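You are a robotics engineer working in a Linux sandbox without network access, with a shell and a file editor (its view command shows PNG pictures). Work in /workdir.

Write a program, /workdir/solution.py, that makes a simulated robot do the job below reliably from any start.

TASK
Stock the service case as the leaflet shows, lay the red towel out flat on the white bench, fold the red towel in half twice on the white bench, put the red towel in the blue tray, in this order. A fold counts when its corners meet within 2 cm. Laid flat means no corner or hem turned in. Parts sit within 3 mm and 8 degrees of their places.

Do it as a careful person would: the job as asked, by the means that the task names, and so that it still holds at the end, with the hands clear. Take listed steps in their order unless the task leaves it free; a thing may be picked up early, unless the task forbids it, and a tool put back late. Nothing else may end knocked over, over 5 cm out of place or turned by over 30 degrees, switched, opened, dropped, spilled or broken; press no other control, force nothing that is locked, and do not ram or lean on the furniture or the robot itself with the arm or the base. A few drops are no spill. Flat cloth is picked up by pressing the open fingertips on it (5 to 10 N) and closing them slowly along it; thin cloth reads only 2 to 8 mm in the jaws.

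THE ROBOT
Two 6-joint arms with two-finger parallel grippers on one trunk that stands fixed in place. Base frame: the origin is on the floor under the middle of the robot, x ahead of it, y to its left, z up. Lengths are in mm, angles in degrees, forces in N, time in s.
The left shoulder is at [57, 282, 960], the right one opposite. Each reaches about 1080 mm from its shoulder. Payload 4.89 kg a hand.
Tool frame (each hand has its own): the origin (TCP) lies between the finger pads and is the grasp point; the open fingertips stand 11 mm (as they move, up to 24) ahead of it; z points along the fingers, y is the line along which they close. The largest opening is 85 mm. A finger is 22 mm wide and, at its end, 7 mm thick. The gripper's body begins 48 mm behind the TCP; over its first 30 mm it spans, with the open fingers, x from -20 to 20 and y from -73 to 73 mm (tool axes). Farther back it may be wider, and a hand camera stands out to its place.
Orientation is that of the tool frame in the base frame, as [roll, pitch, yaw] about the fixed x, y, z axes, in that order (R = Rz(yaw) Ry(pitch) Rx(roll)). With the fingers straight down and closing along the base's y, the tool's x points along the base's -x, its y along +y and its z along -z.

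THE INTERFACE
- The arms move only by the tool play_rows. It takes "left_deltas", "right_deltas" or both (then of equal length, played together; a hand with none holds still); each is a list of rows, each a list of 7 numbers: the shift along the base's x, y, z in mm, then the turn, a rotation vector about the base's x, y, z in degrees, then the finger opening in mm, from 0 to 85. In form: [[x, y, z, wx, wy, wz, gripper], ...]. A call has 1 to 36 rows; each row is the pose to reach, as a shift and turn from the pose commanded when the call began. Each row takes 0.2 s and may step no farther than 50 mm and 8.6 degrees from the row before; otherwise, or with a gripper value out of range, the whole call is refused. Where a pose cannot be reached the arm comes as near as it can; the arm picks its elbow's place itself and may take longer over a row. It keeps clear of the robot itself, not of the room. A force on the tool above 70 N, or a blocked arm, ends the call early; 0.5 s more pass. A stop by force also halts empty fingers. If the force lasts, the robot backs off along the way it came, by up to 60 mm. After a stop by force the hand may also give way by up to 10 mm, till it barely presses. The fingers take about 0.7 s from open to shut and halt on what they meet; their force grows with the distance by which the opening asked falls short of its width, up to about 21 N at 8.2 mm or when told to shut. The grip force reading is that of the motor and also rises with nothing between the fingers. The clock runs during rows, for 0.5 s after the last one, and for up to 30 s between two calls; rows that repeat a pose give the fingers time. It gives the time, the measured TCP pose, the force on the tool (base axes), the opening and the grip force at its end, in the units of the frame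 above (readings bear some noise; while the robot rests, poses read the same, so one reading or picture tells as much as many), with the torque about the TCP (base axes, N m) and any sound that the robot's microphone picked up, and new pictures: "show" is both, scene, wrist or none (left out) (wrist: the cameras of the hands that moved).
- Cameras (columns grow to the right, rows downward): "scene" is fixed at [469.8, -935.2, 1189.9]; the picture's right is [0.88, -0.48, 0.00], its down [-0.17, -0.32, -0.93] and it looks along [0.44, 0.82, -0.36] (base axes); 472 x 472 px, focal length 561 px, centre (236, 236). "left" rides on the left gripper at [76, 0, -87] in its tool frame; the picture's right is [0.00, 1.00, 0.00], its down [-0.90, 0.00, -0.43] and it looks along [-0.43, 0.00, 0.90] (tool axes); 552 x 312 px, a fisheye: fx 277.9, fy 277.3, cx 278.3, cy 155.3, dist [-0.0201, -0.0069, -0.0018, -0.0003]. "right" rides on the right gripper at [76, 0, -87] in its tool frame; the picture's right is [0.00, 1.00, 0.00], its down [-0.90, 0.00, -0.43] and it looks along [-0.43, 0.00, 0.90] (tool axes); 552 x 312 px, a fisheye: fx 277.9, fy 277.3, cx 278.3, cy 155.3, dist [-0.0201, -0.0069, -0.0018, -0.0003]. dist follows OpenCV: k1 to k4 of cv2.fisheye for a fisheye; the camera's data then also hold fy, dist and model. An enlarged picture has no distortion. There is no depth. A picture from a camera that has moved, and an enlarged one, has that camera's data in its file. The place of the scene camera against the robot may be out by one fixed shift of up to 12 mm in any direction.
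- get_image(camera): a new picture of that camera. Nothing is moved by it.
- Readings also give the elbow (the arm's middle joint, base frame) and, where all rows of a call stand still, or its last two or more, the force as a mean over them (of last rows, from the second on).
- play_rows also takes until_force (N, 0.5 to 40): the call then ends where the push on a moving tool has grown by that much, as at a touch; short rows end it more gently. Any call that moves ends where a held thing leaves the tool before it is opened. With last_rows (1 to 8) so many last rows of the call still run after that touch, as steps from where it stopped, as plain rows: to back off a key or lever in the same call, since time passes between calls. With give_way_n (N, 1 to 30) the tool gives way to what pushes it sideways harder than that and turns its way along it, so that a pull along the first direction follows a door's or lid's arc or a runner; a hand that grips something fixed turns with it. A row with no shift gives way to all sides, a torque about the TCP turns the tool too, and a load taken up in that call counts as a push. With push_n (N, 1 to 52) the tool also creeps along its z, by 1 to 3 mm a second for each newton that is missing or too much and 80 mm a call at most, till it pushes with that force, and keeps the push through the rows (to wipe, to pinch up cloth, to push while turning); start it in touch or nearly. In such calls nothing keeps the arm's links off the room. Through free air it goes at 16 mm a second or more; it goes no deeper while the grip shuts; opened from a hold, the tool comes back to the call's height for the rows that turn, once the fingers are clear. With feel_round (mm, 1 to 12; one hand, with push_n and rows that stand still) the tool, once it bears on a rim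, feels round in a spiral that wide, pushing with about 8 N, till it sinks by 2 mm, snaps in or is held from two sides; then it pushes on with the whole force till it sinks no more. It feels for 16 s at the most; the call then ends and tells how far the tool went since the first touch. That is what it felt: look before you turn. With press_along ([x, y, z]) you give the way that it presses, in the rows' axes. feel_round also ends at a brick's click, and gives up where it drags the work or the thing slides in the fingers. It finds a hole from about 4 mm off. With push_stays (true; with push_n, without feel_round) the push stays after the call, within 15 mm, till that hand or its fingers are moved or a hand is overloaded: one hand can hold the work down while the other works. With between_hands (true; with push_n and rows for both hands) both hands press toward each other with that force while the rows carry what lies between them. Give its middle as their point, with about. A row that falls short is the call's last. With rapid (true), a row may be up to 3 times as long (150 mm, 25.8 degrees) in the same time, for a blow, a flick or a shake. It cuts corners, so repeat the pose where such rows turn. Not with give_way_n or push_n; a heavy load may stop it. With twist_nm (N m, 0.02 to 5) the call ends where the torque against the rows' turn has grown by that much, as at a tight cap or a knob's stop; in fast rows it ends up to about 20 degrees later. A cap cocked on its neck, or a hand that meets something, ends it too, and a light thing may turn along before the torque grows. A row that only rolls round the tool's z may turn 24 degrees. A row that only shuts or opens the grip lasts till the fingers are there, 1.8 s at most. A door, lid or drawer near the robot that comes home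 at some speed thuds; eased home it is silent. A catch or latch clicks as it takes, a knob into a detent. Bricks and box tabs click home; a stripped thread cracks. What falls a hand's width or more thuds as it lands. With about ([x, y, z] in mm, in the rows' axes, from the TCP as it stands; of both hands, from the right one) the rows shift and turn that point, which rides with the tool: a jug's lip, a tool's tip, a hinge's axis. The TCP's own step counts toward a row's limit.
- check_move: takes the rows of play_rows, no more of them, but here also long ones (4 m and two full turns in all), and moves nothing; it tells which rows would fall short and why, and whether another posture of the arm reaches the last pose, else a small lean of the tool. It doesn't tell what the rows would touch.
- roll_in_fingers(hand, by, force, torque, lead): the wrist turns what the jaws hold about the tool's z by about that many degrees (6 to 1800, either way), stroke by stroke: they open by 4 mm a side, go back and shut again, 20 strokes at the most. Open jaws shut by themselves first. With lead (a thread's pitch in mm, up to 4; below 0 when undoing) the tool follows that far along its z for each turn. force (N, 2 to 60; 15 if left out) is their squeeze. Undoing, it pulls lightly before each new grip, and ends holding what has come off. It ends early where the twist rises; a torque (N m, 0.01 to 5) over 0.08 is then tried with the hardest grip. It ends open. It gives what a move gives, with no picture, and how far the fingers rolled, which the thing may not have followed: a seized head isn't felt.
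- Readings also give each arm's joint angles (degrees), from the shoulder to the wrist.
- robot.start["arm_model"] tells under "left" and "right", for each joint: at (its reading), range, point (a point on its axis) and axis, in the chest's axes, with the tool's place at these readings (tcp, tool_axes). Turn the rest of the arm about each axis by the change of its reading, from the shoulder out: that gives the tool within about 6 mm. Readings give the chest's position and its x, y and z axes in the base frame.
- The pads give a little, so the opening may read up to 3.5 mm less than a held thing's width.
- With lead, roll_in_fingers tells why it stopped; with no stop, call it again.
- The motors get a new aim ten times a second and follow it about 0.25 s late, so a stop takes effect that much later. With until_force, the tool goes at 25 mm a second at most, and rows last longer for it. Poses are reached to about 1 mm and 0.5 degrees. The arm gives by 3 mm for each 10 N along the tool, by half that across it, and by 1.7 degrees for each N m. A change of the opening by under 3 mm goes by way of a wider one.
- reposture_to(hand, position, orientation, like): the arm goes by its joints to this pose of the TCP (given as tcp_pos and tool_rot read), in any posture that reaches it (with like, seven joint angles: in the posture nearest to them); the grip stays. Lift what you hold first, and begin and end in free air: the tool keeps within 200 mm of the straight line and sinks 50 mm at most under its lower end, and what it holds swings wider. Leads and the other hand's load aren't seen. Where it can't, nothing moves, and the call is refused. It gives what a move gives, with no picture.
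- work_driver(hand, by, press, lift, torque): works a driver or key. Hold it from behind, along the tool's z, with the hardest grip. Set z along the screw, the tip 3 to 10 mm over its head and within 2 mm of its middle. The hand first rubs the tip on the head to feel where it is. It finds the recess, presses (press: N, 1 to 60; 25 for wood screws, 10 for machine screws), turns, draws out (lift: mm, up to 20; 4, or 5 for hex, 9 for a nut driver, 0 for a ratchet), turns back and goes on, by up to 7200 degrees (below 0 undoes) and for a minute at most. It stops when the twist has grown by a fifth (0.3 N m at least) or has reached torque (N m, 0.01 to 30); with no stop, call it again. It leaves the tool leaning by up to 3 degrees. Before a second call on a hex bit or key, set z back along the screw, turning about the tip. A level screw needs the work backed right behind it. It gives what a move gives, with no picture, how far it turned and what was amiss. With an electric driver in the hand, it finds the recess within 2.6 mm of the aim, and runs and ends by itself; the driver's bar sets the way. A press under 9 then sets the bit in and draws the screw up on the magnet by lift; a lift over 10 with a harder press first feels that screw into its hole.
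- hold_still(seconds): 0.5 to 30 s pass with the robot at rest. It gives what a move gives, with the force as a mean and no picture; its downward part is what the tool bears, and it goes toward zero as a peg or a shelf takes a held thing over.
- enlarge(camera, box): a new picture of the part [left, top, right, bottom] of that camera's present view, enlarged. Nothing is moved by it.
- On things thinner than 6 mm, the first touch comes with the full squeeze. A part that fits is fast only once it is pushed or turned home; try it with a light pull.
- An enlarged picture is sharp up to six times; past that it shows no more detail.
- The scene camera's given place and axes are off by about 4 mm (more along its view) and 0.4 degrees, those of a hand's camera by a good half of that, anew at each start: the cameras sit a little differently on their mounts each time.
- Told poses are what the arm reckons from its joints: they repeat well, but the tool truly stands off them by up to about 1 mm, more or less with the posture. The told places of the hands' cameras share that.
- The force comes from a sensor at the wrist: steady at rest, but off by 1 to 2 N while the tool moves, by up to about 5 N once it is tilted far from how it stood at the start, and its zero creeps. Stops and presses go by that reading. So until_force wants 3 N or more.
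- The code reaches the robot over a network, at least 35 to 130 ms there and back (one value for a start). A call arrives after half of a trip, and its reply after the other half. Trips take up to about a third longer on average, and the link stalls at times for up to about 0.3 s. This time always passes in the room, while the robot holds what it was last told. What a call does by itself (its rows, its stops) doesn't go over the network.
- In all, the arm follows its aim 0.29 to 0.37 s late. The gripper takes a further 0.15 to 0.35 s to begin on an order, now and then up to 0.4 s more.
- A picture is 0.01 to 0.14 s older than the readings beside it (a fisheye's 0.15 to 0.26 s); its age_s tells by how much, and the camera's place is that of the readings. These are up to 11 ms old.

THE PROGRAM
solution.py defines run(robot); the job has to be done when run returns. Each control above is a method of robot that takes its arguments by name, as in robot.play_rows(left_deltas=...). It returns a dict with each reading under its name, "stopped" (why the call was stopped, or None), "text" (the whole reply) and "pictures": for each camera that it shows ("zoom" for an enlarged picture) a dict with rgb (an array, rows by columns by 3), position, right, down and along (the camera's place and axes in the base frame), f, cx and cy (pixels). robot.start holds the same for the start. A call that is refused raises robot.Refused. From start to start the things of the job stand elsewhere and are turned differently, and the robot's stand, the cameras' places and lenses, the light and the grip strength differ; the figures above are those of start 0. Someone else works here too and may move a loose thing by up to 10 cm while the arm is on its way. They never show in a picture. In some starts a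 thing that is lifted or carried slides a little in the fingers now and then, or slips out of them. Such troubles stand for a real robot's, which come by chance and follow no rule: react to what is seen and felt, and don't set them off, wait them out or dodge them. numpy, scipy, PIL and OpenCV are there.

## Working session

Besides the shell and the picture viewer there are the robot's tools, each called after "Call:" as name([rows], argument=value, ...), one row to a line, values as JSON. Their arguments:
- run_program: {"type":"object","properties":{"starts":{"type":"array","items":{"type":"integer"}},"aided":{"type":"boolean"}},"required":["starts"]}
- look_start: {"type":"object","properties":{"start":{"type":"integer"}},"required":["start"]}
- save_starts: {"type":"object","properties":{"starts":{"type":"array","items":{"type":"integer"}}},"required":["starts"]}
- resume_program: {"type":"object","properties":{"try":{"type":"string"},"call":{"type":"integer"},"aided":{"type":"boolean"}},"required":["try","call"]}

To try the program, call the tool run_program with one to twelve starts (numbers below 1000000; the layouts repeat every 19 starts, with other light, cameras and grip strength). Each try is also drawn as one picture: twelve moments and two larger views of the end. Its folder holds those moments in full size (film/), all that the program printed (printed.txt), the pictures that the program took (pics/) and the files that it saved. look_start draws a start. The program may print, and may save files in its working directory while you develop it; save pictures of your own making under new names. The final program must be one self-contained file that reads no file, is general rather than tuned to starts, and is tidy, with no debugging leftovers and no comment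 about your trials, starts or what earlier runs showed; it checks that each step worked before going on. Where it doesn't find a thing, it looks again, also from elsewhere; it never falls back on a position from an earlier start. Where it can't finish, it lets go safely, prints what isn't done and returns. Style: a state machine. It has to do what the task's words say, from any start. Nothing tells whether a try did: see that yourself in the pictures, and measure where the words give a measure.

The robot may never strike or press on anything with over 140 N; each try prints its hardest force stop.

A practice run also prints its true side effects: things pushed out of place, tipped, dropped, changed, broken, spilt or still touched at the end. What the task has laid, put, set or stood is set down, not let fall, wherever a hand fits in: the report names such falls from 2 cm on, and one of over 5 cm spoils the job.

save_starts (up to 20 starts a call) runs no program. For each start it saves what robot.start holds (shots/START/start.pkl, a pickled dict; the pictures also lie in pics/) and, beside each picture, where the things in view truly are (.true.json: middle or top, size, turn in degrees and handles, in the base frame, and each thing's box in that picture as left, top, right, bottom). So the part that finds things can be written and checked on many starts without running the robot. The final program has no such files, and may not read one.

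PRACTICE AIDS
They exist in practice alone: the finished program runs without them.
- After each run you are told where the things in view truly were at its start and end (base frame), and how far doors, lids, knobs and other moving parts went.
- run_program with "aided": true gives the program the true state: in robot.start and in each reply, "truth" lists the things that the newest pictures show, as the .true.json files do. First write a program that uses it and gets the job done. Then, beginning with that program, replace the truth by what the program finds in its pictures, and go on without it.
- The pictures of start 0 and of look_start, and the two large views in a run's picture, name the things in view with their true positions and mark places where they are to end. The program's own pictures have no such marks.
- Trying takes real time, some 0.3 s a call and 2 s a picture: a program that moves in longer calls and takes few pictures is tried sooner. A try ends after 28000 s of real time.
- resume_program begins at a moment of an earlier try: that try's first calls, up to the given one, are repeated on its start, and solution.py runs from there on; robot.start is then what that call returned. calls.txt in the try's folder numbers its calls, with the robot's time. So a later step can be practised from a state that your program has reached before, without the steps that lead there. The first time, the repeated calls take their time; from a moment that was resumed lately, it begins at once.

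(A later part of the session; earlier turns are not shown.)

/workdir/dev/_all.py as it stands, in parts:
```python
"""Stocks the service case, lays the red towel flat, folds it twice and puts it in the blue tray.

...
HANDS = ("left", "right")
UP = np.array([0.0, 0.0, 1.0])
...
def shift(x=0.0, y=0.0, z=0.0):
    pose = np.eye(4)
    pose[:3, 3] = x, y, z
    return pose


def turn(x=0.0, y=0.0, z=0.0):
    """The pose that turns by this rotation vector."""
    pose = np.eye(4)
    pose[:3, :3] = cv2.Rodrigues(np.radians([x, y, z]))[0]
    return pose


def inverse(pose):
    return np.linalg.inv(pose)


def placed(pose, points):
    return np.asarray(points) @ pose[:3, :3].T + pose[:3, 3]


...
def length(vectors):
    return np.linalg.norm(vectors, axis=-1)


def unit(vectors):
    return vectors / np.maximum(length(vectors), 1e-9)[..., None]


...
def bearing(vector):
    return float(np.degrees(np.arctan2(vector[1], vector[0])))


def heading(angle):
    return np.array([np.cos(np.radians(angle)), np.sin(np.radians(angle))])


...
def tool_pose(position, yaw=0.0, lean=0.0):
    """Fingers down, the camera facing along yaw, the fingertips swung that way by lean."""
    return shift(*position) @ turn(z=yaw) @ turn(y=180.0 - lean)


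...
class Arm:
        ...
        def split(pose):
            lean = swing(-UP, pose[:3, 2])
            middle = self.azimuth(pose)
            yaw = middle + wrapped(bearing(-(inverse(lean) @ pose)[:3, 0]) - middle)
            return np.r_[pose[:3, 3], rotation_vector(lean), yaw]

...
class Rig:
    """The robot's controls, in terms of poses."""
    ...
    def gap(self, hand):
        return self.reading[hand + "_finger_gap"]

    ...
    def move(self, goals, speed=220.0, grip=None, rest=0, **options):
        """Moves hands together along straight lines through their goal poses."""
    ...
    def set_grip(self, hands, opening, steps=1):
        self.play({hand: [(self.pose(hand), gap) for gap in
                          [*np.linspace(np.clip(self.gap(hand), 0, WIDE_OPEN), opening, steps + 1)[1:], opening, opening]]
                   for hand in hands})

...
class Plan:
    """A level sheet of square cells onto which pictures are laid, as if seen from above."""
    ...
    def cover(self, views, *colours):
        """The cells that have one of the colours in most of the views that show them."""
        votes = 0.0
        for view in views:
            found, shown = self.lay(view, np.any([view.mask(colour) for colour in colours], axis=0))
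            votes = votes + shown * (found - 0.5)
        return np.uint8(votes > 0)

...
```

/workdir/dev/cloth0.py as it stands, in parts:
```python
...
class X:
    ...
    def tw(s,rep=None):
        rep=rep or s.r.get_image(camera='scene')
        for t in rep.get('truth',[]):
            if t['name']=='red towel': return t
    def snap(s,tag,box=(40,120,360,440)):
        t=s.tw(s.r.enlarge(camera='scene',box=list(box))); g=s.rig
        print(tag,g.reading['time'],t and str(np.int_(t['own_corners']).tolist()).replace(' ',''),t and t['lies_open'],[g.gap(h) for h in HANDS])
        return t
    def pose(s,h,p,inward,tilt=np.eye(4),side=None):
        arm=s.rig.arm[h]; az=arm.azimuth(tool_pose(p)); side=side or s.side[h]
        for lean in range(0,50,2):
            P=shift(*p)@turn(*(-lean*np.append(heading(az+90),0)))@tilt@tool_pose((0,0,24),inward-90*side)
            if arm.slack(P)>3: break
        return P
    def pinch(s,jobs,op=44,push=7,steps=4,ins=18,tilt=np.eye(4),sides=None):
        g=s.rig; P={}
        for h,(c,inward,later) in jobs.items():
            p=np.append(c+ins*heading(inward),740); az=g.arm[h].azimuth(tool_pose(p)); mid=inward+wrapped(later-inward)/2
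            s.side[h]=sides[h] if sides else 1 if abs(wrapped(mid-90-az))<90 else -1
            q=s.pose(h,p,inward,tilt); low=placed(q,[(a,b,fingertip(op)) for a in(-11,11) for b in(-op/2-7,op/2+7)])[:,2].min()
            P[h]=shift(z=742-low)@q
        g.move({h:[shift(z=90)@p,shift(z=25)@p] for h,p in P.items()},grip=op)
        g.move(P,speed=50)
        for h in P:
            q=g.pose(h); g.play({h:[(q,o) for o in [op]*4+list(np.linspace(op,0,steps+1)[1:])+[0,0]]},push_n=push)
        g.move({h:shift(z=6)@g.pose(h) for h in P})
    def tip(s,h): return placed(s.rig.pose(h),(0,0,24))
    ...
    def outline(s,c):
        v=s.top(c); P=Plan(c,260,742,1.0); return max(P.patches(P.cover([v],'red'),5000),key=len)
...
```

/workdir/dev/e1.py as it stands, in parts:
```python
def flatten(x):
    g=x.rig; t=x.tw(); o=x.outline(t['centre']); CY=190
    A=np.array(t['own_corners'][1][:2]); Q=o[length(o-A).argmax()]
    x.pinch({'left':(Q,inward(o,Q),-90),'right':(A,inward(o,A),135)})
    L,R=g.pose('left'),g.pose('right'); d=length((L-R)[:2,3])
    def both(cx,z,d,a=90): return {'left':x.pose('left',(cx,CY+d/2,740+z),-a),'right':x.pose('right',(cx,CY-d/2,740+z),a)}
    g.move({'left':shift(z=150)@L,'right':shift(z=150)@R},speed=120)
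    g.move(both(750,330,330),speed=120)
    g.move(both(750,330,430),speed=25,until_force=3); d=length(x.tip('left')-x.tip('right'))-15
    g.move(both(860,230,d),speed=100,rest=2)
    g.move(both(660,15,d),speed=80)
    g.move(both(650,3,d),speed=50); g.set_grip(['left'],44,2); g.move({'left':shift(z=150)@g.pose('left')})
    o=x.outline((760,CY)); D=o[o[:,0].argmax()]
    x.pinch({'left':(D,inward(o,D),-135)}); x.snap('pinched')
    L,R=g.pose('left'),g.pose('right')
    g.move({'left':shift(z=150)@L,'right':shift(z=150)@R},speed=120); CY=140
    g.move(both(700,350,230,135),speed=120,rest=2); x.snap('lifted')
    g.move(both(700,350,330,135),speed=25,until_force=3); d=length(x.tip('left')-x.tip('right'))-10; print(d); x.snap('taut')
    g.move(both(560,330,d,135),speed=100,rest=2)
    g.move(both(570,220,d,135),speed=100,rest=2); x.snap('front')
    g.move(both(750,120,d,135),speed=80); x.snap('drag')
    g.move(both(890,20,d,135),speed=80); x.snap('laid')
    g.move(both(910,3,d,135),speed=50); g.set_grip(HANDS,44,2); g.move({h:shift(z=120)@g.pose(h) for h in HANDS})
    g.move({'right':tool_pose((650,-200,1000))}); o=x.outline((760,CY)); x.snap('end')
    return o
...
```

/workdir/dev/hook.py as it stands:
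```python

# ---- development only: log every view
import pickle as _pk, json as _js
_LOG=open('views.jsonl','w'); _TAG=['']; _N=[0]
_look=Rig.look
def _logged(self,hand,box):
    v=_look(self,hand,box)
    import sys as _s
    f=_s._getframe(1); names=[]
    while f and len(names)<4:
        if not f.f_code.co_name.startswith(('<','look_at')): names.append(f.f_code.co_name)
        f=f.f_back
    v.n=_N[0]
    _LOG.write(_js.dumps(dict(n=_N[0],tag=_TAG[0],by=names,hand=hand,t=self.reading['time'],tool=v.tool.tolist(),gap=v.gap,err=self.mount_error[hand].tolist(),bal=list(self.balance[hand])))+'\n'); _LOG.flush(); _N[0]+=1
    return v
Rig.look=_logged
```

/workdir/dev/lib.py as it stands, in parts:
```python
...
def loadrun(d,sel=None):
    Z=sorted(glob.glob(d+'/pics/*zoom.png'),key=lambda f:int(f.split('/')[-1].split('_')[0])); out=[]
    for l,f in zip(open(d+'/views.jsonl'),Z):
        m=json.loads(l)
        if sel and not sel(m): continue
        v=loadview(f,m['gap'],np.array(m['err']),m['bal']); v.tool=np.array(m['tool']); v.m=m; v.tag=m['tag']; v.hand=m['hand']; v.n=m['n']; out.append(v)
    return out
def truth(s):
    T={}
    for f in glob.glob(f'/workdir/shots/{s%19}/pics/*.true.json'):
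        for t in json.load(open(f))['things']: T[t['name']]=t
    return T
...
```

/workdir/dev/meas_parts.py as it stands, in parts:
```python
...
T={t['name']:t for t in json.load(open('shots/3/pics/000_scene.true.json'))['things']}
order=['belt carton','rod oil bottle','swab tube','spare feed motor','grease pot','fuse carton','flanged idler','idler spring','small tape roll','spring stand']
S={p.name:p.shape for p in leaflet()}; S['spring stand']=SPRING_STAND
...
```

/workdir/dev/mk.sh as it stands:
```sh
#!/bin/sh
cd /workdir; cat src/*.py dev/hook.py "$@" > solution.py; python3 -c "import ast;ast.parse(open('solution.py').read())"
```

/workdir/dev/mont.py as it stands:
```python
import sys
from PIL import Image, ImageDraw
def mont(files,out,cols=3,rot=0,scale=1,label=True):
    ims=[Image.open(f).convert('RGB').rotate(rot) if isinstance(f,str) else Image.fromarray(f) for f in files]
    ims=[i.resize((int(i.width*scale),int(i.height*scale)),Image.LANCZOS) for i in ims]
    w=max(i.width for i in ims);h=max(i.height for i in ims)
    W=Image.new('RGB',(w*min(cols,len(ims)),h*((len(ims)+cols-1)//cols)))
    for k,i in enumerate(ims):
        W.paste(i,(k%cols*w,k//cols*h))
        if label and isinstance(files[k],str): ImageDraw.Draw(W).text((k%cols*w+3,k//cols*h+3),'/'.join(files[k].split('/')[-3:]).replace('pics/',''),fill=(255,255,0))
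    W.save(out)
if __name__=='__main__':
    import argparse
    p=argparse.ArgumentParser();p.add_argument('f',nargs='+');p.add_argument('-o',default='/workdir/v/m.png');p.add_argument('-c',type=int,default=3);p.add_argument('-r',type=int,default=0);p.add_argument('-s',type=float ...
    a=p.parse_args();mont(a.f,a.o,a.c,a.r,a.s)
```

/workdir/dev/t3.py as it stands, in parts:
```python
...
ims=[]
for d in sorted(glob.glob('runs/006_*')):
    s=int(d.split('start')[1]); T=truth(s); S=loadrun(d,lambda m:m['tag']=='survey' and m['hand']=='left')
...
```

View /workdir/v/m.png

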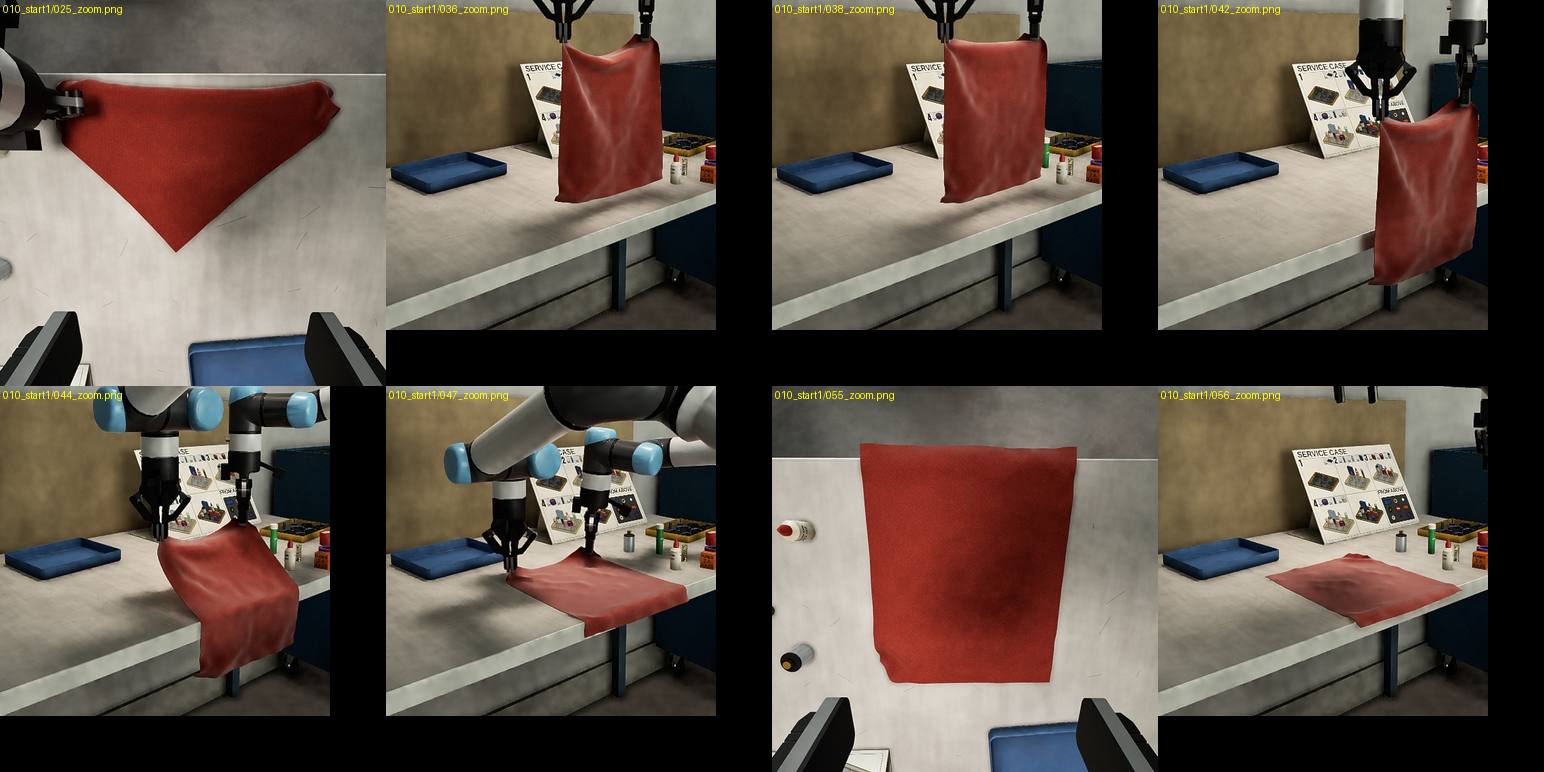

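```bash
cd /workdir && cat > dev/t4.py <<'E'
from lib import *
def rect(c,h,yaw,n=40):
    u=np.linspace(-1,1,n); P=np.vstack([np.c_[u,0*u+s] for s in(1,-1)]+[np.c_[0*u+s,u] for s in(1,-1)])*h
    return P@turn(z=yaw)[:2,:2].T+c
ims=[]
for s in range(19):
    T=truth(s); by=T['spring stand']['centre'][1]+425 if 'spring stand' in T else T['white bench']['top'][1]
    c=T['service case']; t=T['blue tray']; tc=(t.get('top') or t['centre'])[:2]
    O=np.vstack([rect(c['centre'][:2],(103,78),c['yaw']),rect(tc,(115,95),t['yaw']),rect((655,by-425),(16,16),0)])
    res=[]
    for H in((150,175),(175,150)):
      for yaws in([0],range(-40,41,5)):
        best=(-999,)
        for yaw in yaws:
            R=turn(z=yaw)[:2,:2]; ext=np.abs(R)@H
            for y in range(-300,450,5):
                if y+ext[1]>by+610: continue
                m=np.array([603+ext[0],y]); q=np.abs((O-m)@R)-H
                cl=(length(np.maximum(q,0))+np.minimum(q.max(1),0)).min()
                best=max(best,(min(cl,40)-abs(y)*.02-abs(yaw)*.1,round(cl),y,yaw))
        res.append(best[1:])
    print(s,res)
    im=np.full((200,320,3),255,np.uint8); f=lambda p:np.int_([(760-p[1])/4.6,(1300-p[0])/3.6/1.28+20])
    for p in np.vstack([O,rect((945,by),(345,610),0,300)]): cv2.circle(im,tuple(f(p)),1,(0,0,0),-1)
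    for p in rect((753,res[0][1]),(150,175),0): cv2.circle(im,tuple(f(p)),1,(255,0,0),-1)
    cv2.line(im,tuple(f((590,0))),tuple(f((540,0))),(0,0,255)); cv2.putText(im,str(s),(5,15),0,.5,(0,0,255)); ims.append(im)
mont(ims,'v/m.png',5)
for d in sorted(glob.glob('runs/006_*')):
    s=int(d.split('start')[1]); T=truth(s); S=loadrun(d,lambda m:m['tag']=='survey' and m['hand']=='left')
    t=T['red towel']; c=np.array(t['centre']); P=Plan(c,180,752,1.0); print(s,P.cover(S,'red').sum()/t['lies_open'])
E
python3 dev/t4.py
```

```text
0 [(45, 0, 0), (45, 0, 0), (60, 0, 0), (60, 0, 0)]
1 [(119, 0, 0), (119, 0, 0), (75, 0, 0), (75, 0, 0)]
2 [(17, -50, 0), (20, -60, 20), (-5, -75, 0), (6, -105, 30)]
3 [(45, 0, 0), (45, 0, 0), (35, 410, 0), (35, 410, 0)]
4 [(49, 0, 0), (49, 0, 0), (74, 0, 0), (74, 0, 0)]
5 [(42, 70, 0), (42, 70, 0), (44, 50, 0), (44, 50, 0)]
6 [(71, 0, 0), (71, 0, 0), (96, 0, 0), (96, 0, 0)]
7 [(42, 30, 0), (42, 30, 0), (43, 5, 0), (43, 5, 0)]
8 [(42, 65, 0), (42, 65, 0), (42, 40, 0), (42, 40, 0)]
9 [(36, -20, 0), (36, -20, 0), (44, -20, 0), (44, -20, 0)]
10 [(115, 0, 0), (115, 0, 0), (85, 0, 0), (85, 0, 0)]
11 [(-15, 330, 0), (-15, 330, 0), (-28, -115, 0), (-28, -115, 0)]
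12 [(40, -80, 0), (40, -80, 0), (41, -80, 0), (41, -80, 0)]
13 [(44, 75, 0), (44, 75, 0), (44, 50, 0), (44, 50, 0)]
14 [(38, 35, 0), (38, 35, 0), (38, 10, 0), (38, 10, 0)]
15 [(25, -90, 0), (29, -110, 15), (22, -105, 0), (22, -105, 0)]
16 [(44, 35, 0), (44, 35, 0), (43, 15, 0), (43, 15, 0)]
17 [(83, 0, 0), (83, 0, 0), (108, 0, 0), (108, 0, 0)]
18 [(-13, 185, 0), (-13, 185, 0), (-37, 135, 0), (-37, 135, 0)]
10 97473.33333333334
11 87839.28571428571
12 93807.14285714286
18 98574.07407407407
19 100251.72413793104
5 96489.28571428571
8 96292.85714285713
```

View /workdir/v/m.png

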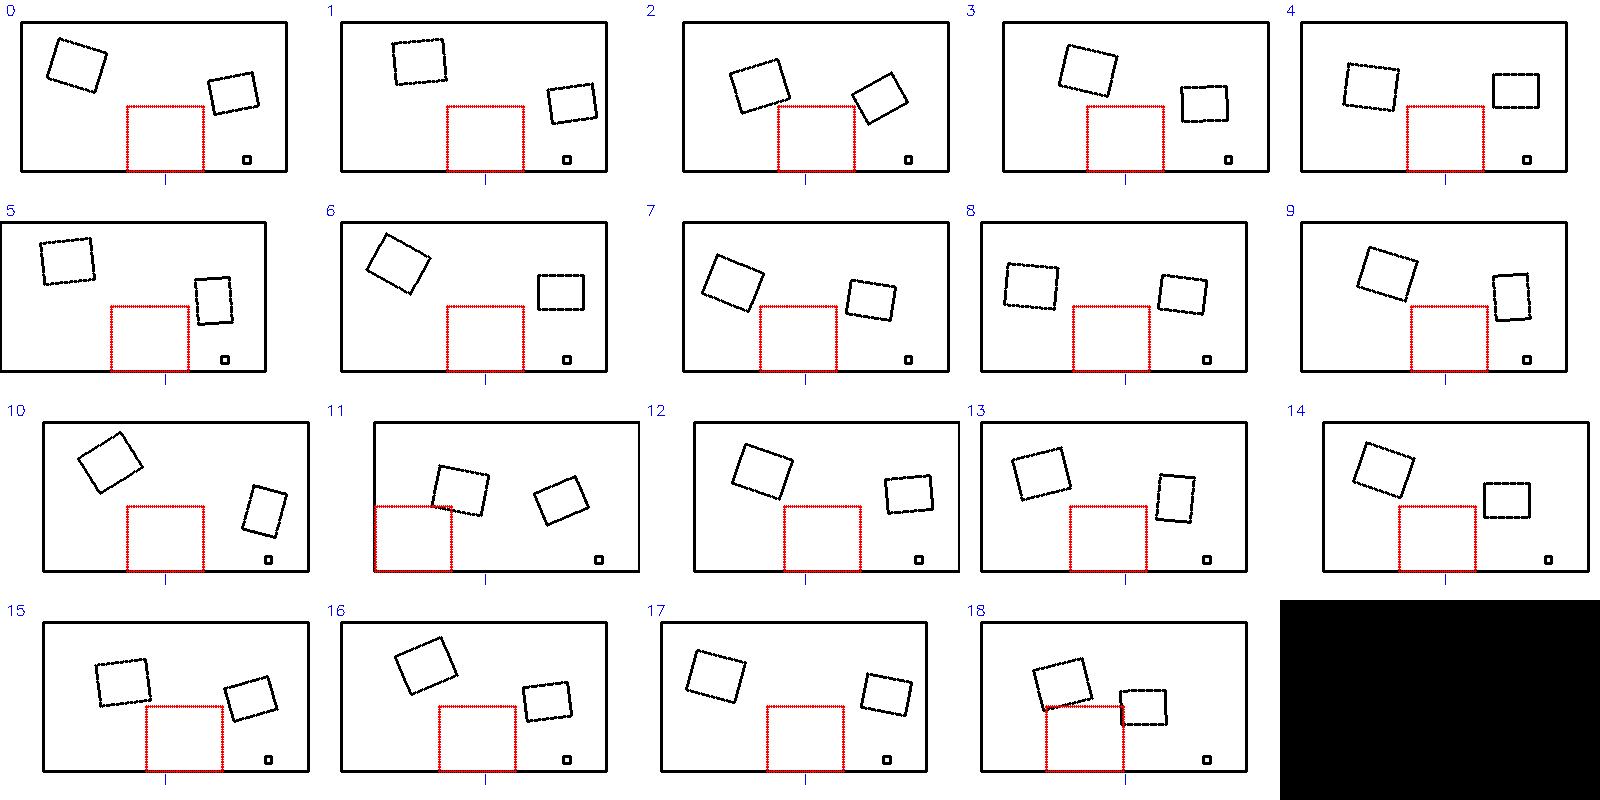

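```bash
cd /workdir && sed -i 's/both(890,20,d,135)/both(925,20,d,135)/; s/both(910,3,d,135)/both(945,3,d,135)/; s/; x.snap([^)]*)//g; /^def run/,$d' dev/e1.py && cat > dev/e3.py <<'E'
def corners(x): return np.array(x.tw()['own_corners'])[:,:2]
def relay(x):
    g=x.rig; C=corners(x); n=C[np.argsort(C[:,0])[:2]]; r,l=n[np.argsort(n[:,1])]; CY=140
    x.pinch({'left':(l,-45,45),'right':(r,45,-45)}); x.snap('pinched')
    def both(cx,z,d,a): return {'left':x.pose('left',(cx,CY+d/2,740+z),-a),'right':x.pose('right',(cx,CY-d/2,740+z),a)}
    g.move(both(680,100,240,30),speed=120); g.move(both(720,360,230,0),speed=120)
    g.move(both(720,360,330,0),speed=25,until_force=3); d=length(x.tip('left')-x.tip('right'))-6; print(d); x.snap('taut')
    g.move(both(560,350,d,-20),speed=100,rest=2)
    g.move(both(570,220,d,-30),speed=100,rest=2)
    g.move(both(750,100,d,-30),speed=80)
    g.move(both(915,20,d,-30),speed=80); x.snap('laid')
    g.move(both(935,3,d,-30),speed=50); g.set_grip(HANDS,30,1); g.move({h:shift(z=120)@g.pose(h) for h in HANDS})
    g.move({'right':tool_pose((650,-200,1000))}); o=x.outline((780,CY)); x.snap('end')
def fold1(x):
    g=x.rig; C=corners(x); C=C[np.argsort(C[:,0])]; nr,nl=C[:2][np.argsort(C[:2,1])]; fr,fl=C[2:][np.argsort(C[2:,1])]
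    x.pinch({'left':(fl,-135,-180),'right':(fr,135,180)}); x.snap('pinched')
    S={h:x.tip(h) for h in HANDS}; E={'left':np.r_[nl+(22,-22),746],'right':np.r_[nr+(22,22),746]}; sg={'left':-1,'right':1}
    def at(h,u):
        p=S[h]+(E[h]-S[h])*[u,min(1,4*u),u]+UP*115*np.sin(np.pi*u)**.8
        return x.pose(h,p,sg[h]*(135+45*min(1,2*u)),turn(y=-50*u))
    U=np.linspace(0,1,17)[1:]
    g.move({h:[at(h,u) for u in U[:8]] for h in HANDS},speed=80); x.snap('mid')
    g.move({h:[at(h,u) for u in U[8:]] for h in HANDS},speed=80); x.snap('down')
    g.set_grip(HANDS,14); g.move({h:[g.pose(h)@shift(z=-35),shift(z=100)@g.pose(h)@shift(z=-35)] for h in HANDS},speed=100)
    g.move({'right':tool_pose((650,-200,1000))}); o=x.outline((730,140)); x.snap('folded'); return o
def fold2(x,o):
    g=x.rig; lo,hi=o.min(0),o.max(0); h='left'; mx=(lo[0]+hi[0])/2; print(lo,hi)
    x.pinch({h:(np.array([mx,hi[1]]),-90,-90)},op=50,ins=18); x.snap('pinched')
    S=x.tip(h); E=np.array([mx,lo[1]+30,750])
    def at(u): return x.pose(h,S+(E-S)*u+UP*95*np.sin(np.pi*u)**.8,-90,turn(x=45*u))
    U=np.linspace(0,1,17)[1:]
    g.move({h:[at(u) for u in U[:8]]},speed=80); x.snap('mid')
    g.move({h:[at(u) for u in U[8:]]},speed=80); x.snap('down')
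    g.set_grip([h],16); g.move({h:[g.pose(h)@shift(z=-35),shift(z=100)@g.pose(h)@shift(z=-35)]},speed=100)
    o=x.outline((730,100)); x.snap('folded'); return o
def carry(x,o):
    g=x.rig; lo,hi=o.min(0),o.max(0); h='left'; my=(lo[1]+hi[1])/2; print(lo,hi)
    x.pinch({h:(np.array([lo[0],my]),0,0)},op=60,ins=22); x.snap('pinched')
    g.move({h:[x.pose(h,(lo[0]+60,my,820),0,turn(y=-30)),x.pose(h,(lo[0]+120,my,930),0,turn(y=-70))]},speed=80); x.snap('lifted')
def run(robot):
    x=X(robot); flatten(x); relay(x); o=fold1(x); o=fold2(x,o); carry(x,o)
E
dev/mk.sh dev/cloth0.py dev/e1.py dev/e3.py
```

```text
(no output)
```

Call:
run_program(starts=[1], aided=true)

```text
start 1: the program ran to its end; ended at 227 s after 98 calls; force stops 0; side effects: shop towel is still touched; picture: runs/011_start1/film.png
truly, at the start (base frame, mm): service case middle [914.0, -401.0, 756.0], turned 98.0 degrees; belt carton middle [660.0, -487.0, 775.0], turned -102.0 degrees; rod oil bottle middle [696.0, -93.0, 778.0], turned 159.0 degrees; swab tube middle [813.0, -169.0, 781.0], turned -68.0 degrees; spare feed motor middle [883.0, -123.0, 769.0], turned -146.0 degrees; grease pot middle [774.0, -358.0, 758.0], turned -99.0 degrees; fuse carton middle [648.0, -161.0, 760.0], turned 15.0 degrees; flanged idler middle [754.0, -468.0, 749.0], turned -153.0 degrees; idler spring middle [725.0, -166.0, 761.0], turned 46.0 degrees; small tape roll middle [713.0, -272.0, 749.0], turned 177.0 degrees; red towel middle [751.0, 323.0, 760.0], its own corners [[713.0, 338.0, 741.0], [693.0, 201.0, 742.0], [776.0, 234.0, 776.0], [816.0, 439.0, 741.0]], 34% lying open; white bench top [945.0, 50.0, 740.0], turned -90.0 degrees; blue tray top [1107.0, 302.0, 744.0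], turned -85.0 degrees; spring stand middle [655.0, -375.0, 749.0], turned 0.0 degrees
truly, at the end (base frame, mm): service case middle [914.0, -401.0, 756.0], turned 98.0 degrees; belt carton middle [660.0, -487.0, 775.0], turned -102.0 degrees; rod oil bottle middle [696.0, -93.0, 778.0], turned 159.0 degrees; swab tube middle [813.0, -169.0, 781.0], turned -68.0 degrees; spare feed motor middle [883.0, -123.0, 769.0], turned -146.0 degrees; grease pot middle [774.0, -358.0, 758.0], turned -99.0 degrees; fuse carton middle [648.0, -161.0, 760.0], turned 15.0 degrees; flanged idler middle [754.0, -468.0, 749.0], turned -153.0 degrees; idler spring middle [725.0, -166.0, 761.0], turned 46.0 degrees; small tape roll middle [713.0, -272.0, 749.0], turned 177.0 degrees; red towel middle [773.0, 292.0, 818.0], its own corners [[732.0, 220.0, 744.0], [715.0, 246.0, 852.0], [746.0, 196.0, 886.0], [885.0, 385.0, 742.0]], 24% lying open; white bench top [945.0, 50.0, 740.0], turned -90.0 degrees; blue tray top [1107.0, 302.0, 744.0], turned -85.0 degrees; spring stand middle [655.0, -375.0, 749.0], turned 0.0 degrees; blue tray middle [1107.0, 302.0, 755.0], turned -85.0 degrees
252.47094696012266
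pinched 117.2 [[596,24,741],[938,13,741],[954,297,741],[633,291,744]] 0.98 [2.4, 0.0]
323.98487681796746
taut 124.7 [[690,336,867],[819,291,741],[653,311,808],[720,306,1101]] 0.19 [2.4, 0.0]
laid 137.1 [[684,277,745],[687,363,741],[615,248,741],[915,302,761]] 0.41 [2.4, 0.0]
end 150.6 [[709,275,745],[708,362,741],[638,247,741],[934,302,752]] 0.42 [85.3, 30.0]
pinched 169.8 [[727,278,742],[713,354,741],[643,253,774],[925,287,744]] 0.38 [2.4, 3.2]
mid 172.8 [[726,219,765],[722,233,741],[637,224,862],[868,336,841]] 0.27 [2.4, 3.2]
down 173.9 [[726,219,766],[719,227,741],[637,223,864],[865,336,843]] 0.27 [2.4, 3.2]
folded 185.0 [[730,225,743],[729,246,741],[669,207,781],[890,379,742]] 0.31 [85.3, 14.0]
[619. 197.] [911. 399.]
pinched 194.3 [[730,225,743],[731,249,741],[693,219,790],[891,384,743]] 0.34 [0.0, 14.0]
mid 197.6 [[730,225,743],[731,249,741],[692,219,789],[891,384,743]] 0.34 [0.0, 14.0]
down 200.9 [[731,223,743],[732,248,741],[700,215,789],[891,384,743]] 0.34 [0.0, 14.0]
folded 207.4 [[732,219,743],[733,247,741],[696,214,791],[891,384,743]] 0.35 [85.3, 14.0]
[617. 187.] [907. 359.]
pinched 223.2 [[732,219,744],[708,248,741],[686,208,776],[891,384,743]] 0.37 [2.8, 14.0]
lifted 226.7 [[732,220,744],[715,246,852],[747,196,886],[885,385,742]] 0.24 [2.8, 14.0]
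```

```bash
cd /workdir && python3 dev/mont.py $(ls runs/011_start1/pics/*zoom.png | sed -n '5,7p;9,$p') -c 5 -s 0.6
```

```text
(no output)
```

View /workdir/v/m.png

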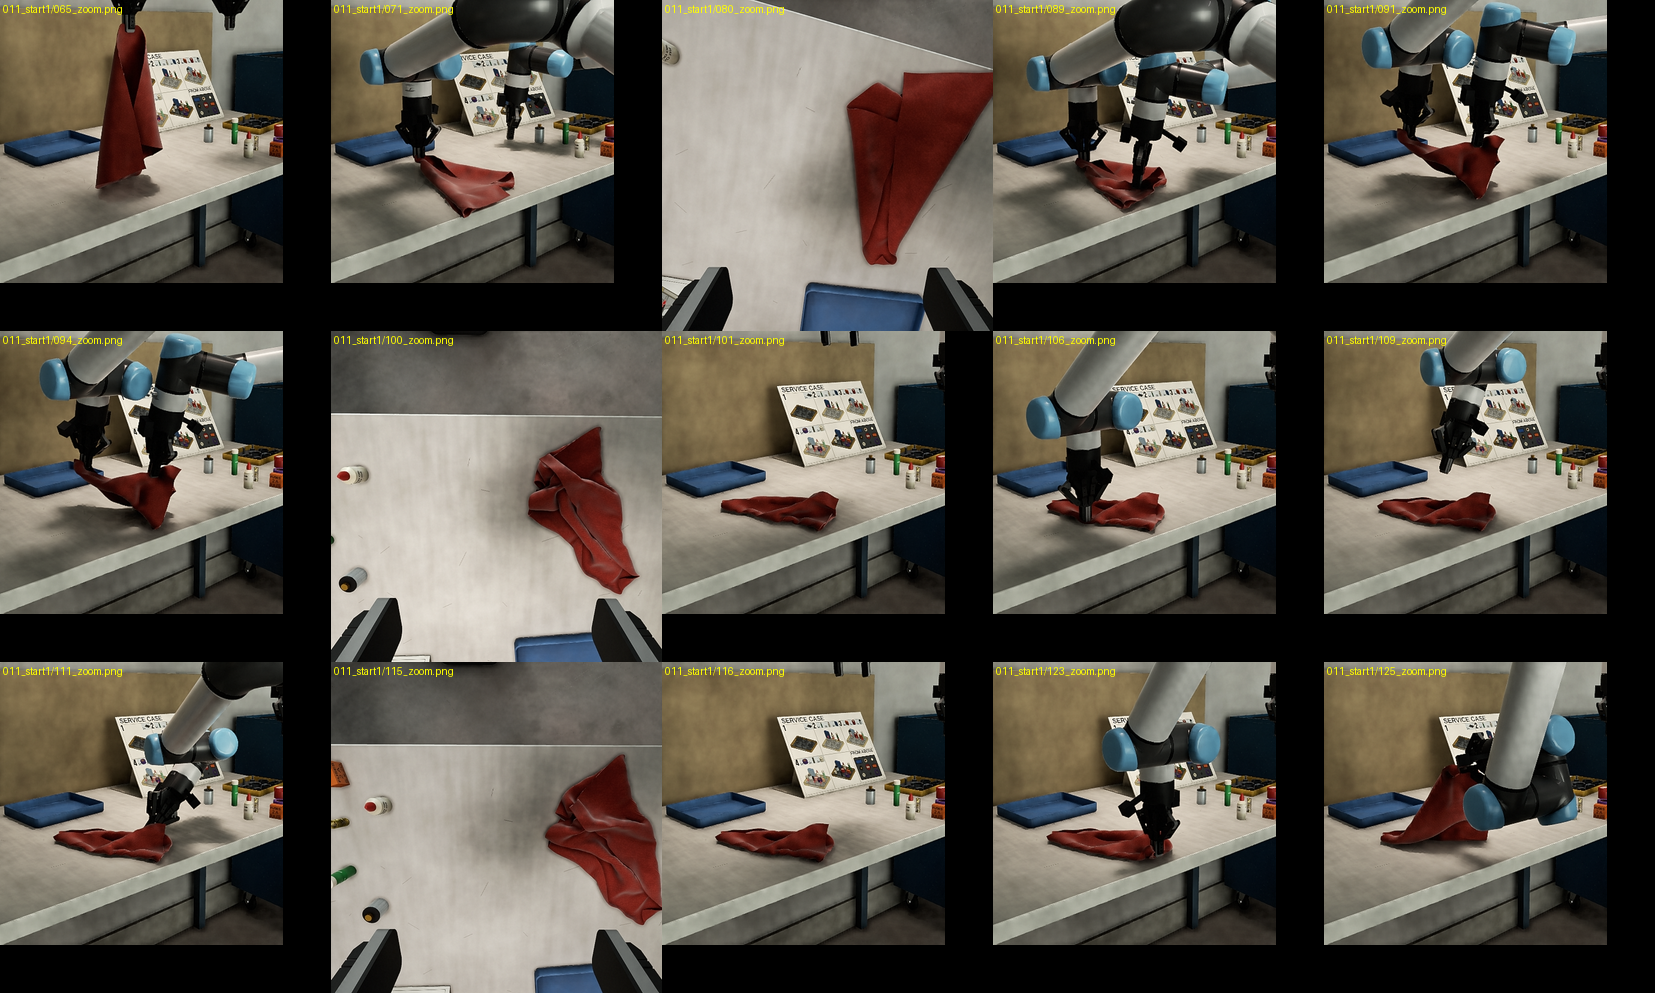

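```bash
cd /workdir && sed -n '30,40p' runs/011_start1/calls.txt | tr '\n' ';'; python3 - <<'E'
import pickle,json
s=pickle.load(open('/workdir/shots/1/start.pkl','rb'))
print(list(s))
import numpy as np
m=json.loads(json.dumps(s['arm_model'],default=lambda o:np.asarray(o).tolist()))
open('/workdir/dev/resume.py','w').write('''
_MODEL=%r
_init=Rig.__init__
def _resumed(self,robot):
    st=robot.start
    if len(st.get('pictures',{}))<3 or 'arm_model' not in st:
        st.update(robot.play_rows(left_deltas=[[0,0,0,0,0,0,85]],right_deltas=[[0,0,0,0,0,0,85]],show='both')); st['arm_model']=_MODEL
    _init(self,robot)
Rig.__init__=_resumed
'''%m)
E
cat > dev/e4.py <<'E'
def run(robot):
    x=X(robot); g=x.rig; H='left'; k=0
    for op,ins,tilt,push,steps in [(44,18,0,7,4),(44,18,3,7,4),(44,30,0,7,4),(44,36,0,7,4),(50,18,3,7,1),(44,32,0,7,1),(60,22,2,7,2),(36,28,0,7,2),(44,18,6,7,2)]:
      for idx in (2,3):
        C=np.array(x.tw()['own_corners'])[:,:2]; A=C[idx]; a=bearing(unit(C[idx-1]-A)+unit(C[(idx+1)%4]-A)); t0=g.reading['time']
        x.pinch({H:(A,a,a)},op,push,steps,ins,turn(*(-tilt*np.append(heading(a+90),0)))); gap=g.gap(H); P=g.pose(H)
        t=x.tw(robot.enlarge(camera=H,box=[198,130,358,290])); A1=placed(inverse(P),t['own_corners'][idx])*[1,x.side[H],1]
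        g.move({H:shift(z=-4)@P}); g.set_grip([H],op); g.move({H:shift(z=40)@g.pose(H)})
        print(op,ins,tilt,steps,'gap',gap,'t',round(g.reading['time']-t0),'tip',A1.round(),'after',(np.array(x.tw()['own_corners'][idx])-np.r_[A,741])@turn(z=a)[:3,:3].round(1))
E
dev/mk.sh dev/resume.py dev/cloth0.py dev/e4.py
```

```text
30 85.8 s play_rows;31 88.6 s play_rows;32 90.0 s play_rows;33 92.7 s play_rows;34 95.5 s play_rows;35 95.6 s enlarge;36 95.7 s get_image;37 99.9 s play_rows;38 101.4 s play_rows;39 102.8 s play_rows;40 106.9 s play_rows;['stopped', 'text', 'time', 'left_tcp_pos', 'left_tool_rot', 'left_force', 'left_torque', 'left_finger_gap', 'left_grip_force', 'left_joint angles', 'left_elbow', 'right_tcp_pos', 'right_tool_rot', 'right_force', 'right_torque', 'right_finger_gap', 'right_grip_force', 'right_joint angles', 'right_elbow', 'chest position', 'chest axes', 'pictures', 'arm_model']
```

Call:
resume_program(try="011_start1", call=34, aided=true)

```text
start 1: the program ran to its end; ended at 438 s after 181 calls; force stops 0; side effects: none; picture: runs/012_start1/film.png
truly, at the start (base frame, mm): service case middle [914.0, -401.0, 756.0], turned 98.0 degrees; belt carton middle [660.0, -487.0, 775.0], turned -102.0 degrees; rod oil bottle middle [696.0, -93.0, 778.0], turned 159.0 degrees; swab tube middle [813.0, -169.0, 781.0], turned -68.0 degrees; spare feed motor middle [883.0, -123.0, 769.0], turned -146.0 degrees; grease pot middle [774.0, -358.0, 758.0], turned -99.0 degrees; fuse carton middle [648.0, -161.0, 760.0], turned 15.0 degrees; flanged idler middle [754.0, -468.0, 749.0], turned -153.0 degrees; idler spring middle [725.0, -166.0, 761.0], turned 46.0 degrees; small tape roll middle [713.0, -272.0, 749.0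], turned 177.0 degrees; red towel middle [751.0, 323.0, 760.0], its own corners [[713.0, 338.0, 741.0], [693.0, 201.0, 742.0], [776.0, 234.0, 776.0], [816.0, 439.0, 741.0]], 34% lying open; white bench top [945.0, 50.0, 740.0], turned -90.0 degrees; blue tray top [1107.0, 302.0, 744.0], turned -85.0 degrees; spring stand middle [655.0, -375.0, 749.0], turned 0.0 degrees
truly, at the end (base frame, mm): service case middle [914.0, -401.0, 756.0], turned 98.0 degrees; belt carton middle [660.0, -487.0, 775.0], turned -102.0 degrees; rod oil bottle middle [696.0, -93.0, 778.0], turned 159.0 degrees; swab tube middle [813.0, -169.0, 781.0], turned -68.0 degrees; spare feed motor middle [883.0, -123.0, 769.0], turned -146.0 degrees; grease pot middle [774.0, -358.0, 758.0], turned -99.0 degrees; fuse carton middle [648.0, -161.0, 760.0], turned 15.0 degrees; flanged idler middle [754.0, -468.0, 749.0], turned -153.0 degrees; idler spring middle [725.0, -166.0, 761.0], turned 46.0 degrees; small tape roll middle [713.0, -272.0, 749.0], turned 177.0 degrees; red towel middle [790.0, 268.0, 743.0], its own corners [[593.0, 154.0, 741.0], [936.0, 112.0, 741.0], [928.0, 337.0, 785.0], [690.0, 356.0, 741.0]], 86% lying open; white bench top [945.0, 50.0, 740.0], turned -90.0 degrees; blue tray top [1066.0, 280.0, 744.0], turned -67.0 degrees; spring stand middle [655.0, -375.0, 749.0], turned 0.0 degrees; blue tray middle [1066.0, 280.0, 755.0], turned -67.0 degrees
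44 18 0 4 gap 2.4 t 18 tip [-1. -1. 23.] after [-11.9   0.7   0. ]
44 18 0 4 gap 2.8 t 19 tip [-2.  0. 23.] after [17.5  3.5  0. ]
44 18 3 4 gap 2.8 t 20 tip [ 1. -0. 21.] after [-15.4   5.6   0. ]
44 18 3 4 gap 2.4 t 18 tip [ 1. -0. 27.] after [-1.5 -0.1  0. ]
44 30 0 4 gap 2.4 t 20 tip [ 3. -1. 25.] after [-3.5  2.1  3. ]
44 30 0 4 gap 2.0 t 15 tip [ -2. -13.  26.] after [ 3. -1.  0.]
44 36 0 4 gap 2.4 t 19 tip [ -1. -17.  26.] after [-17.5   2.1   0. ]
44 36 0 4 gap 2.4 t 15 tip [ -1. -18.  27.] after [ 3.4 -3.8  0. ]
50 18 3 1 gap 34.0 t 17 tip [ 6. -3. 30.] after [  9.1 -10.5   0. ]
50 18 3 1 gap 2.8 t 13 tip [ 3. -1. 27.] after [ 5.2 -1.4  2. ]
44 32 0 1 gap 1.5 t 18 tip [  4. -13.  27.] after [15.4 29.4  5. ]
44 32 0 1 gap 3.2 t 17 tip [  3. -16.  27.] after [-1. -3.  0.]
60 22 2 2 gap 34.0 t 25 tip [18. -1.  7.] after [  1.2 -18.   22. ]
60 22 2 2 gap 3.2 t 18 tip [-3. -4. 28.] after [-6.8  2.6  1. ]
36 28 0 2 gap 33.2 t 22 tip [18.  5. -5.] after [ 16.1 -20.3  32. ]
36 28 0 2 gap 2.4 t 18 tip [ -4. -15.  29.] after [-4.6  2.2  0. ]
44 18 6 2 gap 34.0 t 27 tip [ 11.  10. -12.] after [18.2 -9.8 43. ]
44 18 6 2 gap 3.2 t 19 tip [-0. -5. 28.] after [-1.8  1.   0. ]
```

View /workdir/runs/012_start1/film.png

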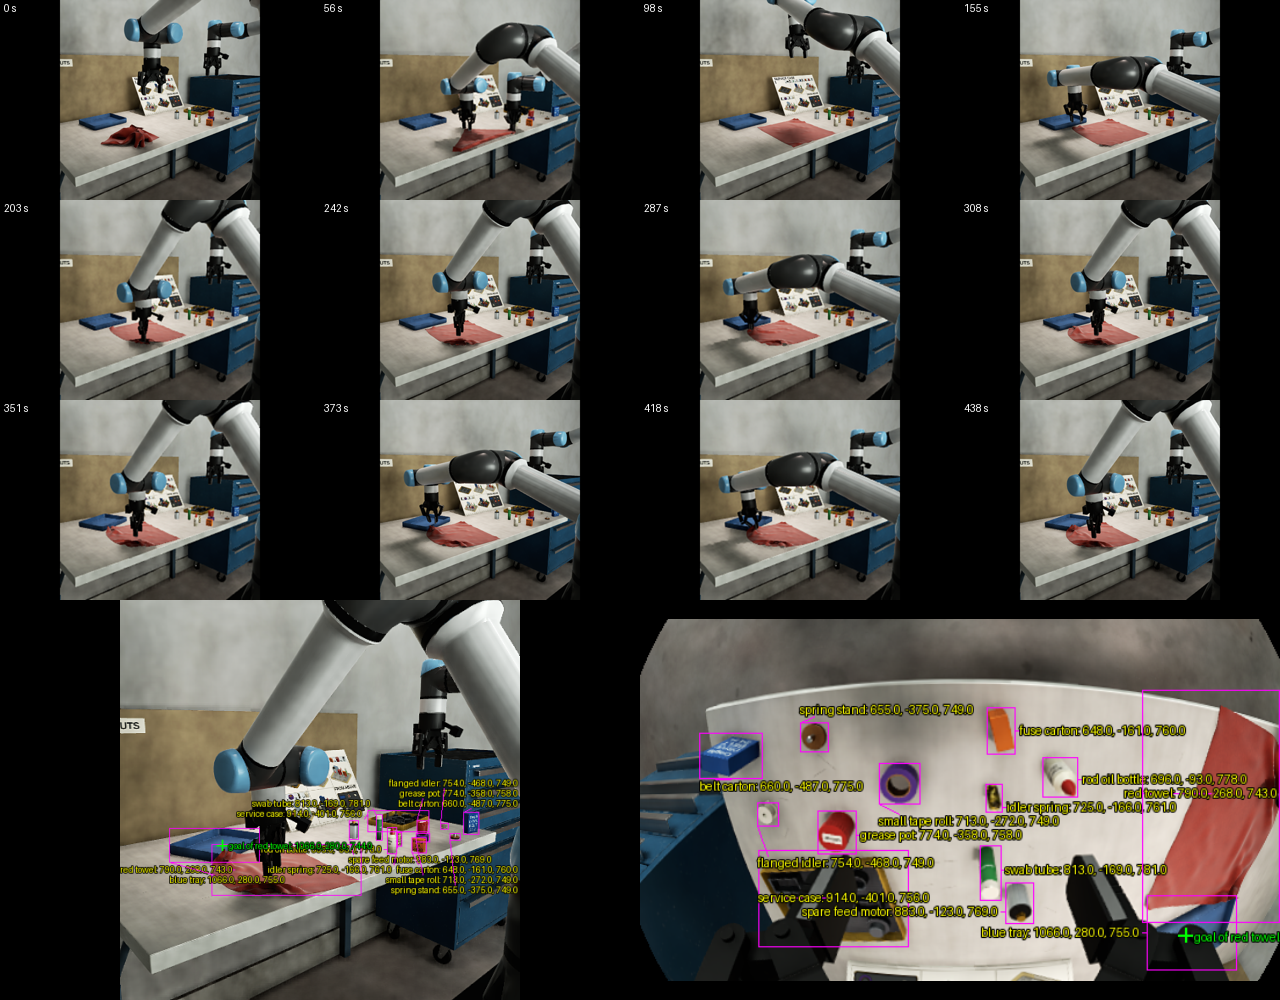

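```bash
cd /workdir && sed -i 's/op=44,push=7,steps=4,ins=18/op=40,push=7,steps=2,ins=26/' dev/cloth0.py && sed -i 's/x=X(robot); flatten(x); relay(x); /x=X(robot); /; s/nl+(22,-22)/nl+(32,-32)/; s/nr+(22,22)/nr+(32,32)/' dev/e3.py && dev/mk.sh dev/resume.py dev/cloth0.py dev/e3.py
```

```text
(no output)
```

Call:
resume_program(try="011_start1", call=34, aided=true)

```text
start 1: the program ran to its end; ended at 179 s after 39 calls; force stops 0; side effects: shop towel is still touched; picture: runs/013_start1/film.png
truly, at the start (base frame, mm): service case middle [914.0, -401.0, 756.0], turned 98.0 degrees; belt carton middle [660.0, -487.0, 775.0], turned -102.0 degrees; rod oil bottle middle [696.0, -93.0, 778.0], turned 159.0 degrees; swab tube middle [813.0, -169.0, 781.0], turned -68.0 degrees; spare feed motor middle [883.0, -123.0, 769.0], turned -146.0 degrees; grease pot middle [774.0, -358.0, 758.0], turned -99.0 degrees; fuse carton middle [648.0, -161.0, 760.0], turned 15.0 degrees; flanged idler middle [754.0, -468.0, 749.0], turned -153.0 degrees; idler spring middle [725.0, -166.0, 761.0], turned 46.0 degrees; small tape roll middle [713.0, -272.0, 749.0], turned 177.0 degrees; red towel middle [751.0, 323.0, 760.0], its own corners [[713.0, 338.0, 741.0], [693.0, 201.0, 742.0], [776.0, 234.0, 776.0], [816.0, 439.0, 741.0]], 34% lying open; white bench top [945.0, 50.0, 740.0], turned -90.0 degrees; blue tray top [1107.0, 302.0, 744.0], turned -85.0 degrees; spring stand middle [655.0, -375.0, 749.0], turned 0.0 degrees
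truly, at the end (base frame, mm): service case middle [914.0, -401.0, 756.0], turned 98.0 degrees; belt carton middle [660.0, -487.0, 775.0], turned -102.0 degrees; rod oil bottle middle [696.0, -93.0, 778.0], turned 159.0 degrees; swab tube middle [813.0, -169.0, 781.0], turned -68.0 degrees; spare feed motor middle [883.0, -123.0, 769.0], turned -146.0 degrees; grease pot middle [774.0, -358.0, 758.0], turned -99.0 degrees; fuse carton middle [648.0, -161.0, 760.0], turned 15.0 degrees; flanged idler middle [754.0, -468.0, 749.0], turned -153.0 degrees; idler spring middle [725.0, -166.0, 761.0], turned 46.0 degrees; small tape roll middle [713.0, -272.0, 749.0], turned 177.0 degrees; red towel middle [777.0, 104.0, 854.0], its own corners [[716.0, 97.0, 767.0], [806.0, 109.0, 741.0], [786.0, 119.0, 877.0], [709.0, 65.0, 913.0]], 15% lying open; white bench top [945.0, 50.0, 740.0], turned -90.0 degrees; blue tray top [1107.0, 302.0, 744.0], turned -85.0 degrees; spring stand middle [655.0, -375.0, 749.0], turned 0.0 degrees
pinched 115.0 [[639,5,741],[983,18,741],[953,269,741],[644,299,741]] 0.95 [2.4, 0.0]
mid 119.3 [[644,3,741],[945,136,741],[804,271,859],[639,297,741]] 0.66 [2.4, 0.0]
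down 123.5 [[644,3,741],[877,194,741],[654,271,748],[636,297,741]] 0.54 [2.8, 0.0]
folded 137.3 [[644,3,741],[877,194,741],[635,274,781],[634,297,741]] 0.55 [85.3, 14.0]
[631.   4.] [876. 307.]
pinched 146.4 [[651,19,741],[878,213,741],[642,307,782],[641,314,741]] 0.52 [4.8, 14.0]
mid 150.4 [[650,22,741],[865,216,750],[717,106,754],[695,193,795]] 0.33 [4.1, 14.0]
down 154.5 [[650,21,741],[880,130,756],[733,94,742],[645,32,772]] 0.25 [4.1, 14.0]
folded 163.6 [[650,21,741],[880,131,756],[733,93,742],[640,23,751]] 0.27 [85.3, 14.0]
[642.  16.] [901. 205.]
pinched 175.3 [[631,21,741],[855,131,756],[712,98,742],[670,46,776]] 0.24 [2.8, 14.0]
lifted 178.7 [[716,97,767],[806,109,741],[786,119,877],[708,65,913]] 0.15 [2.8, 14.0]
```

```bash
cd /workdir && python3 dev/mont.py $(ls runs/013_start1/pics/*zoom.png | tail -12) -c 4 -s 0.7
```

```text
(no output)
```

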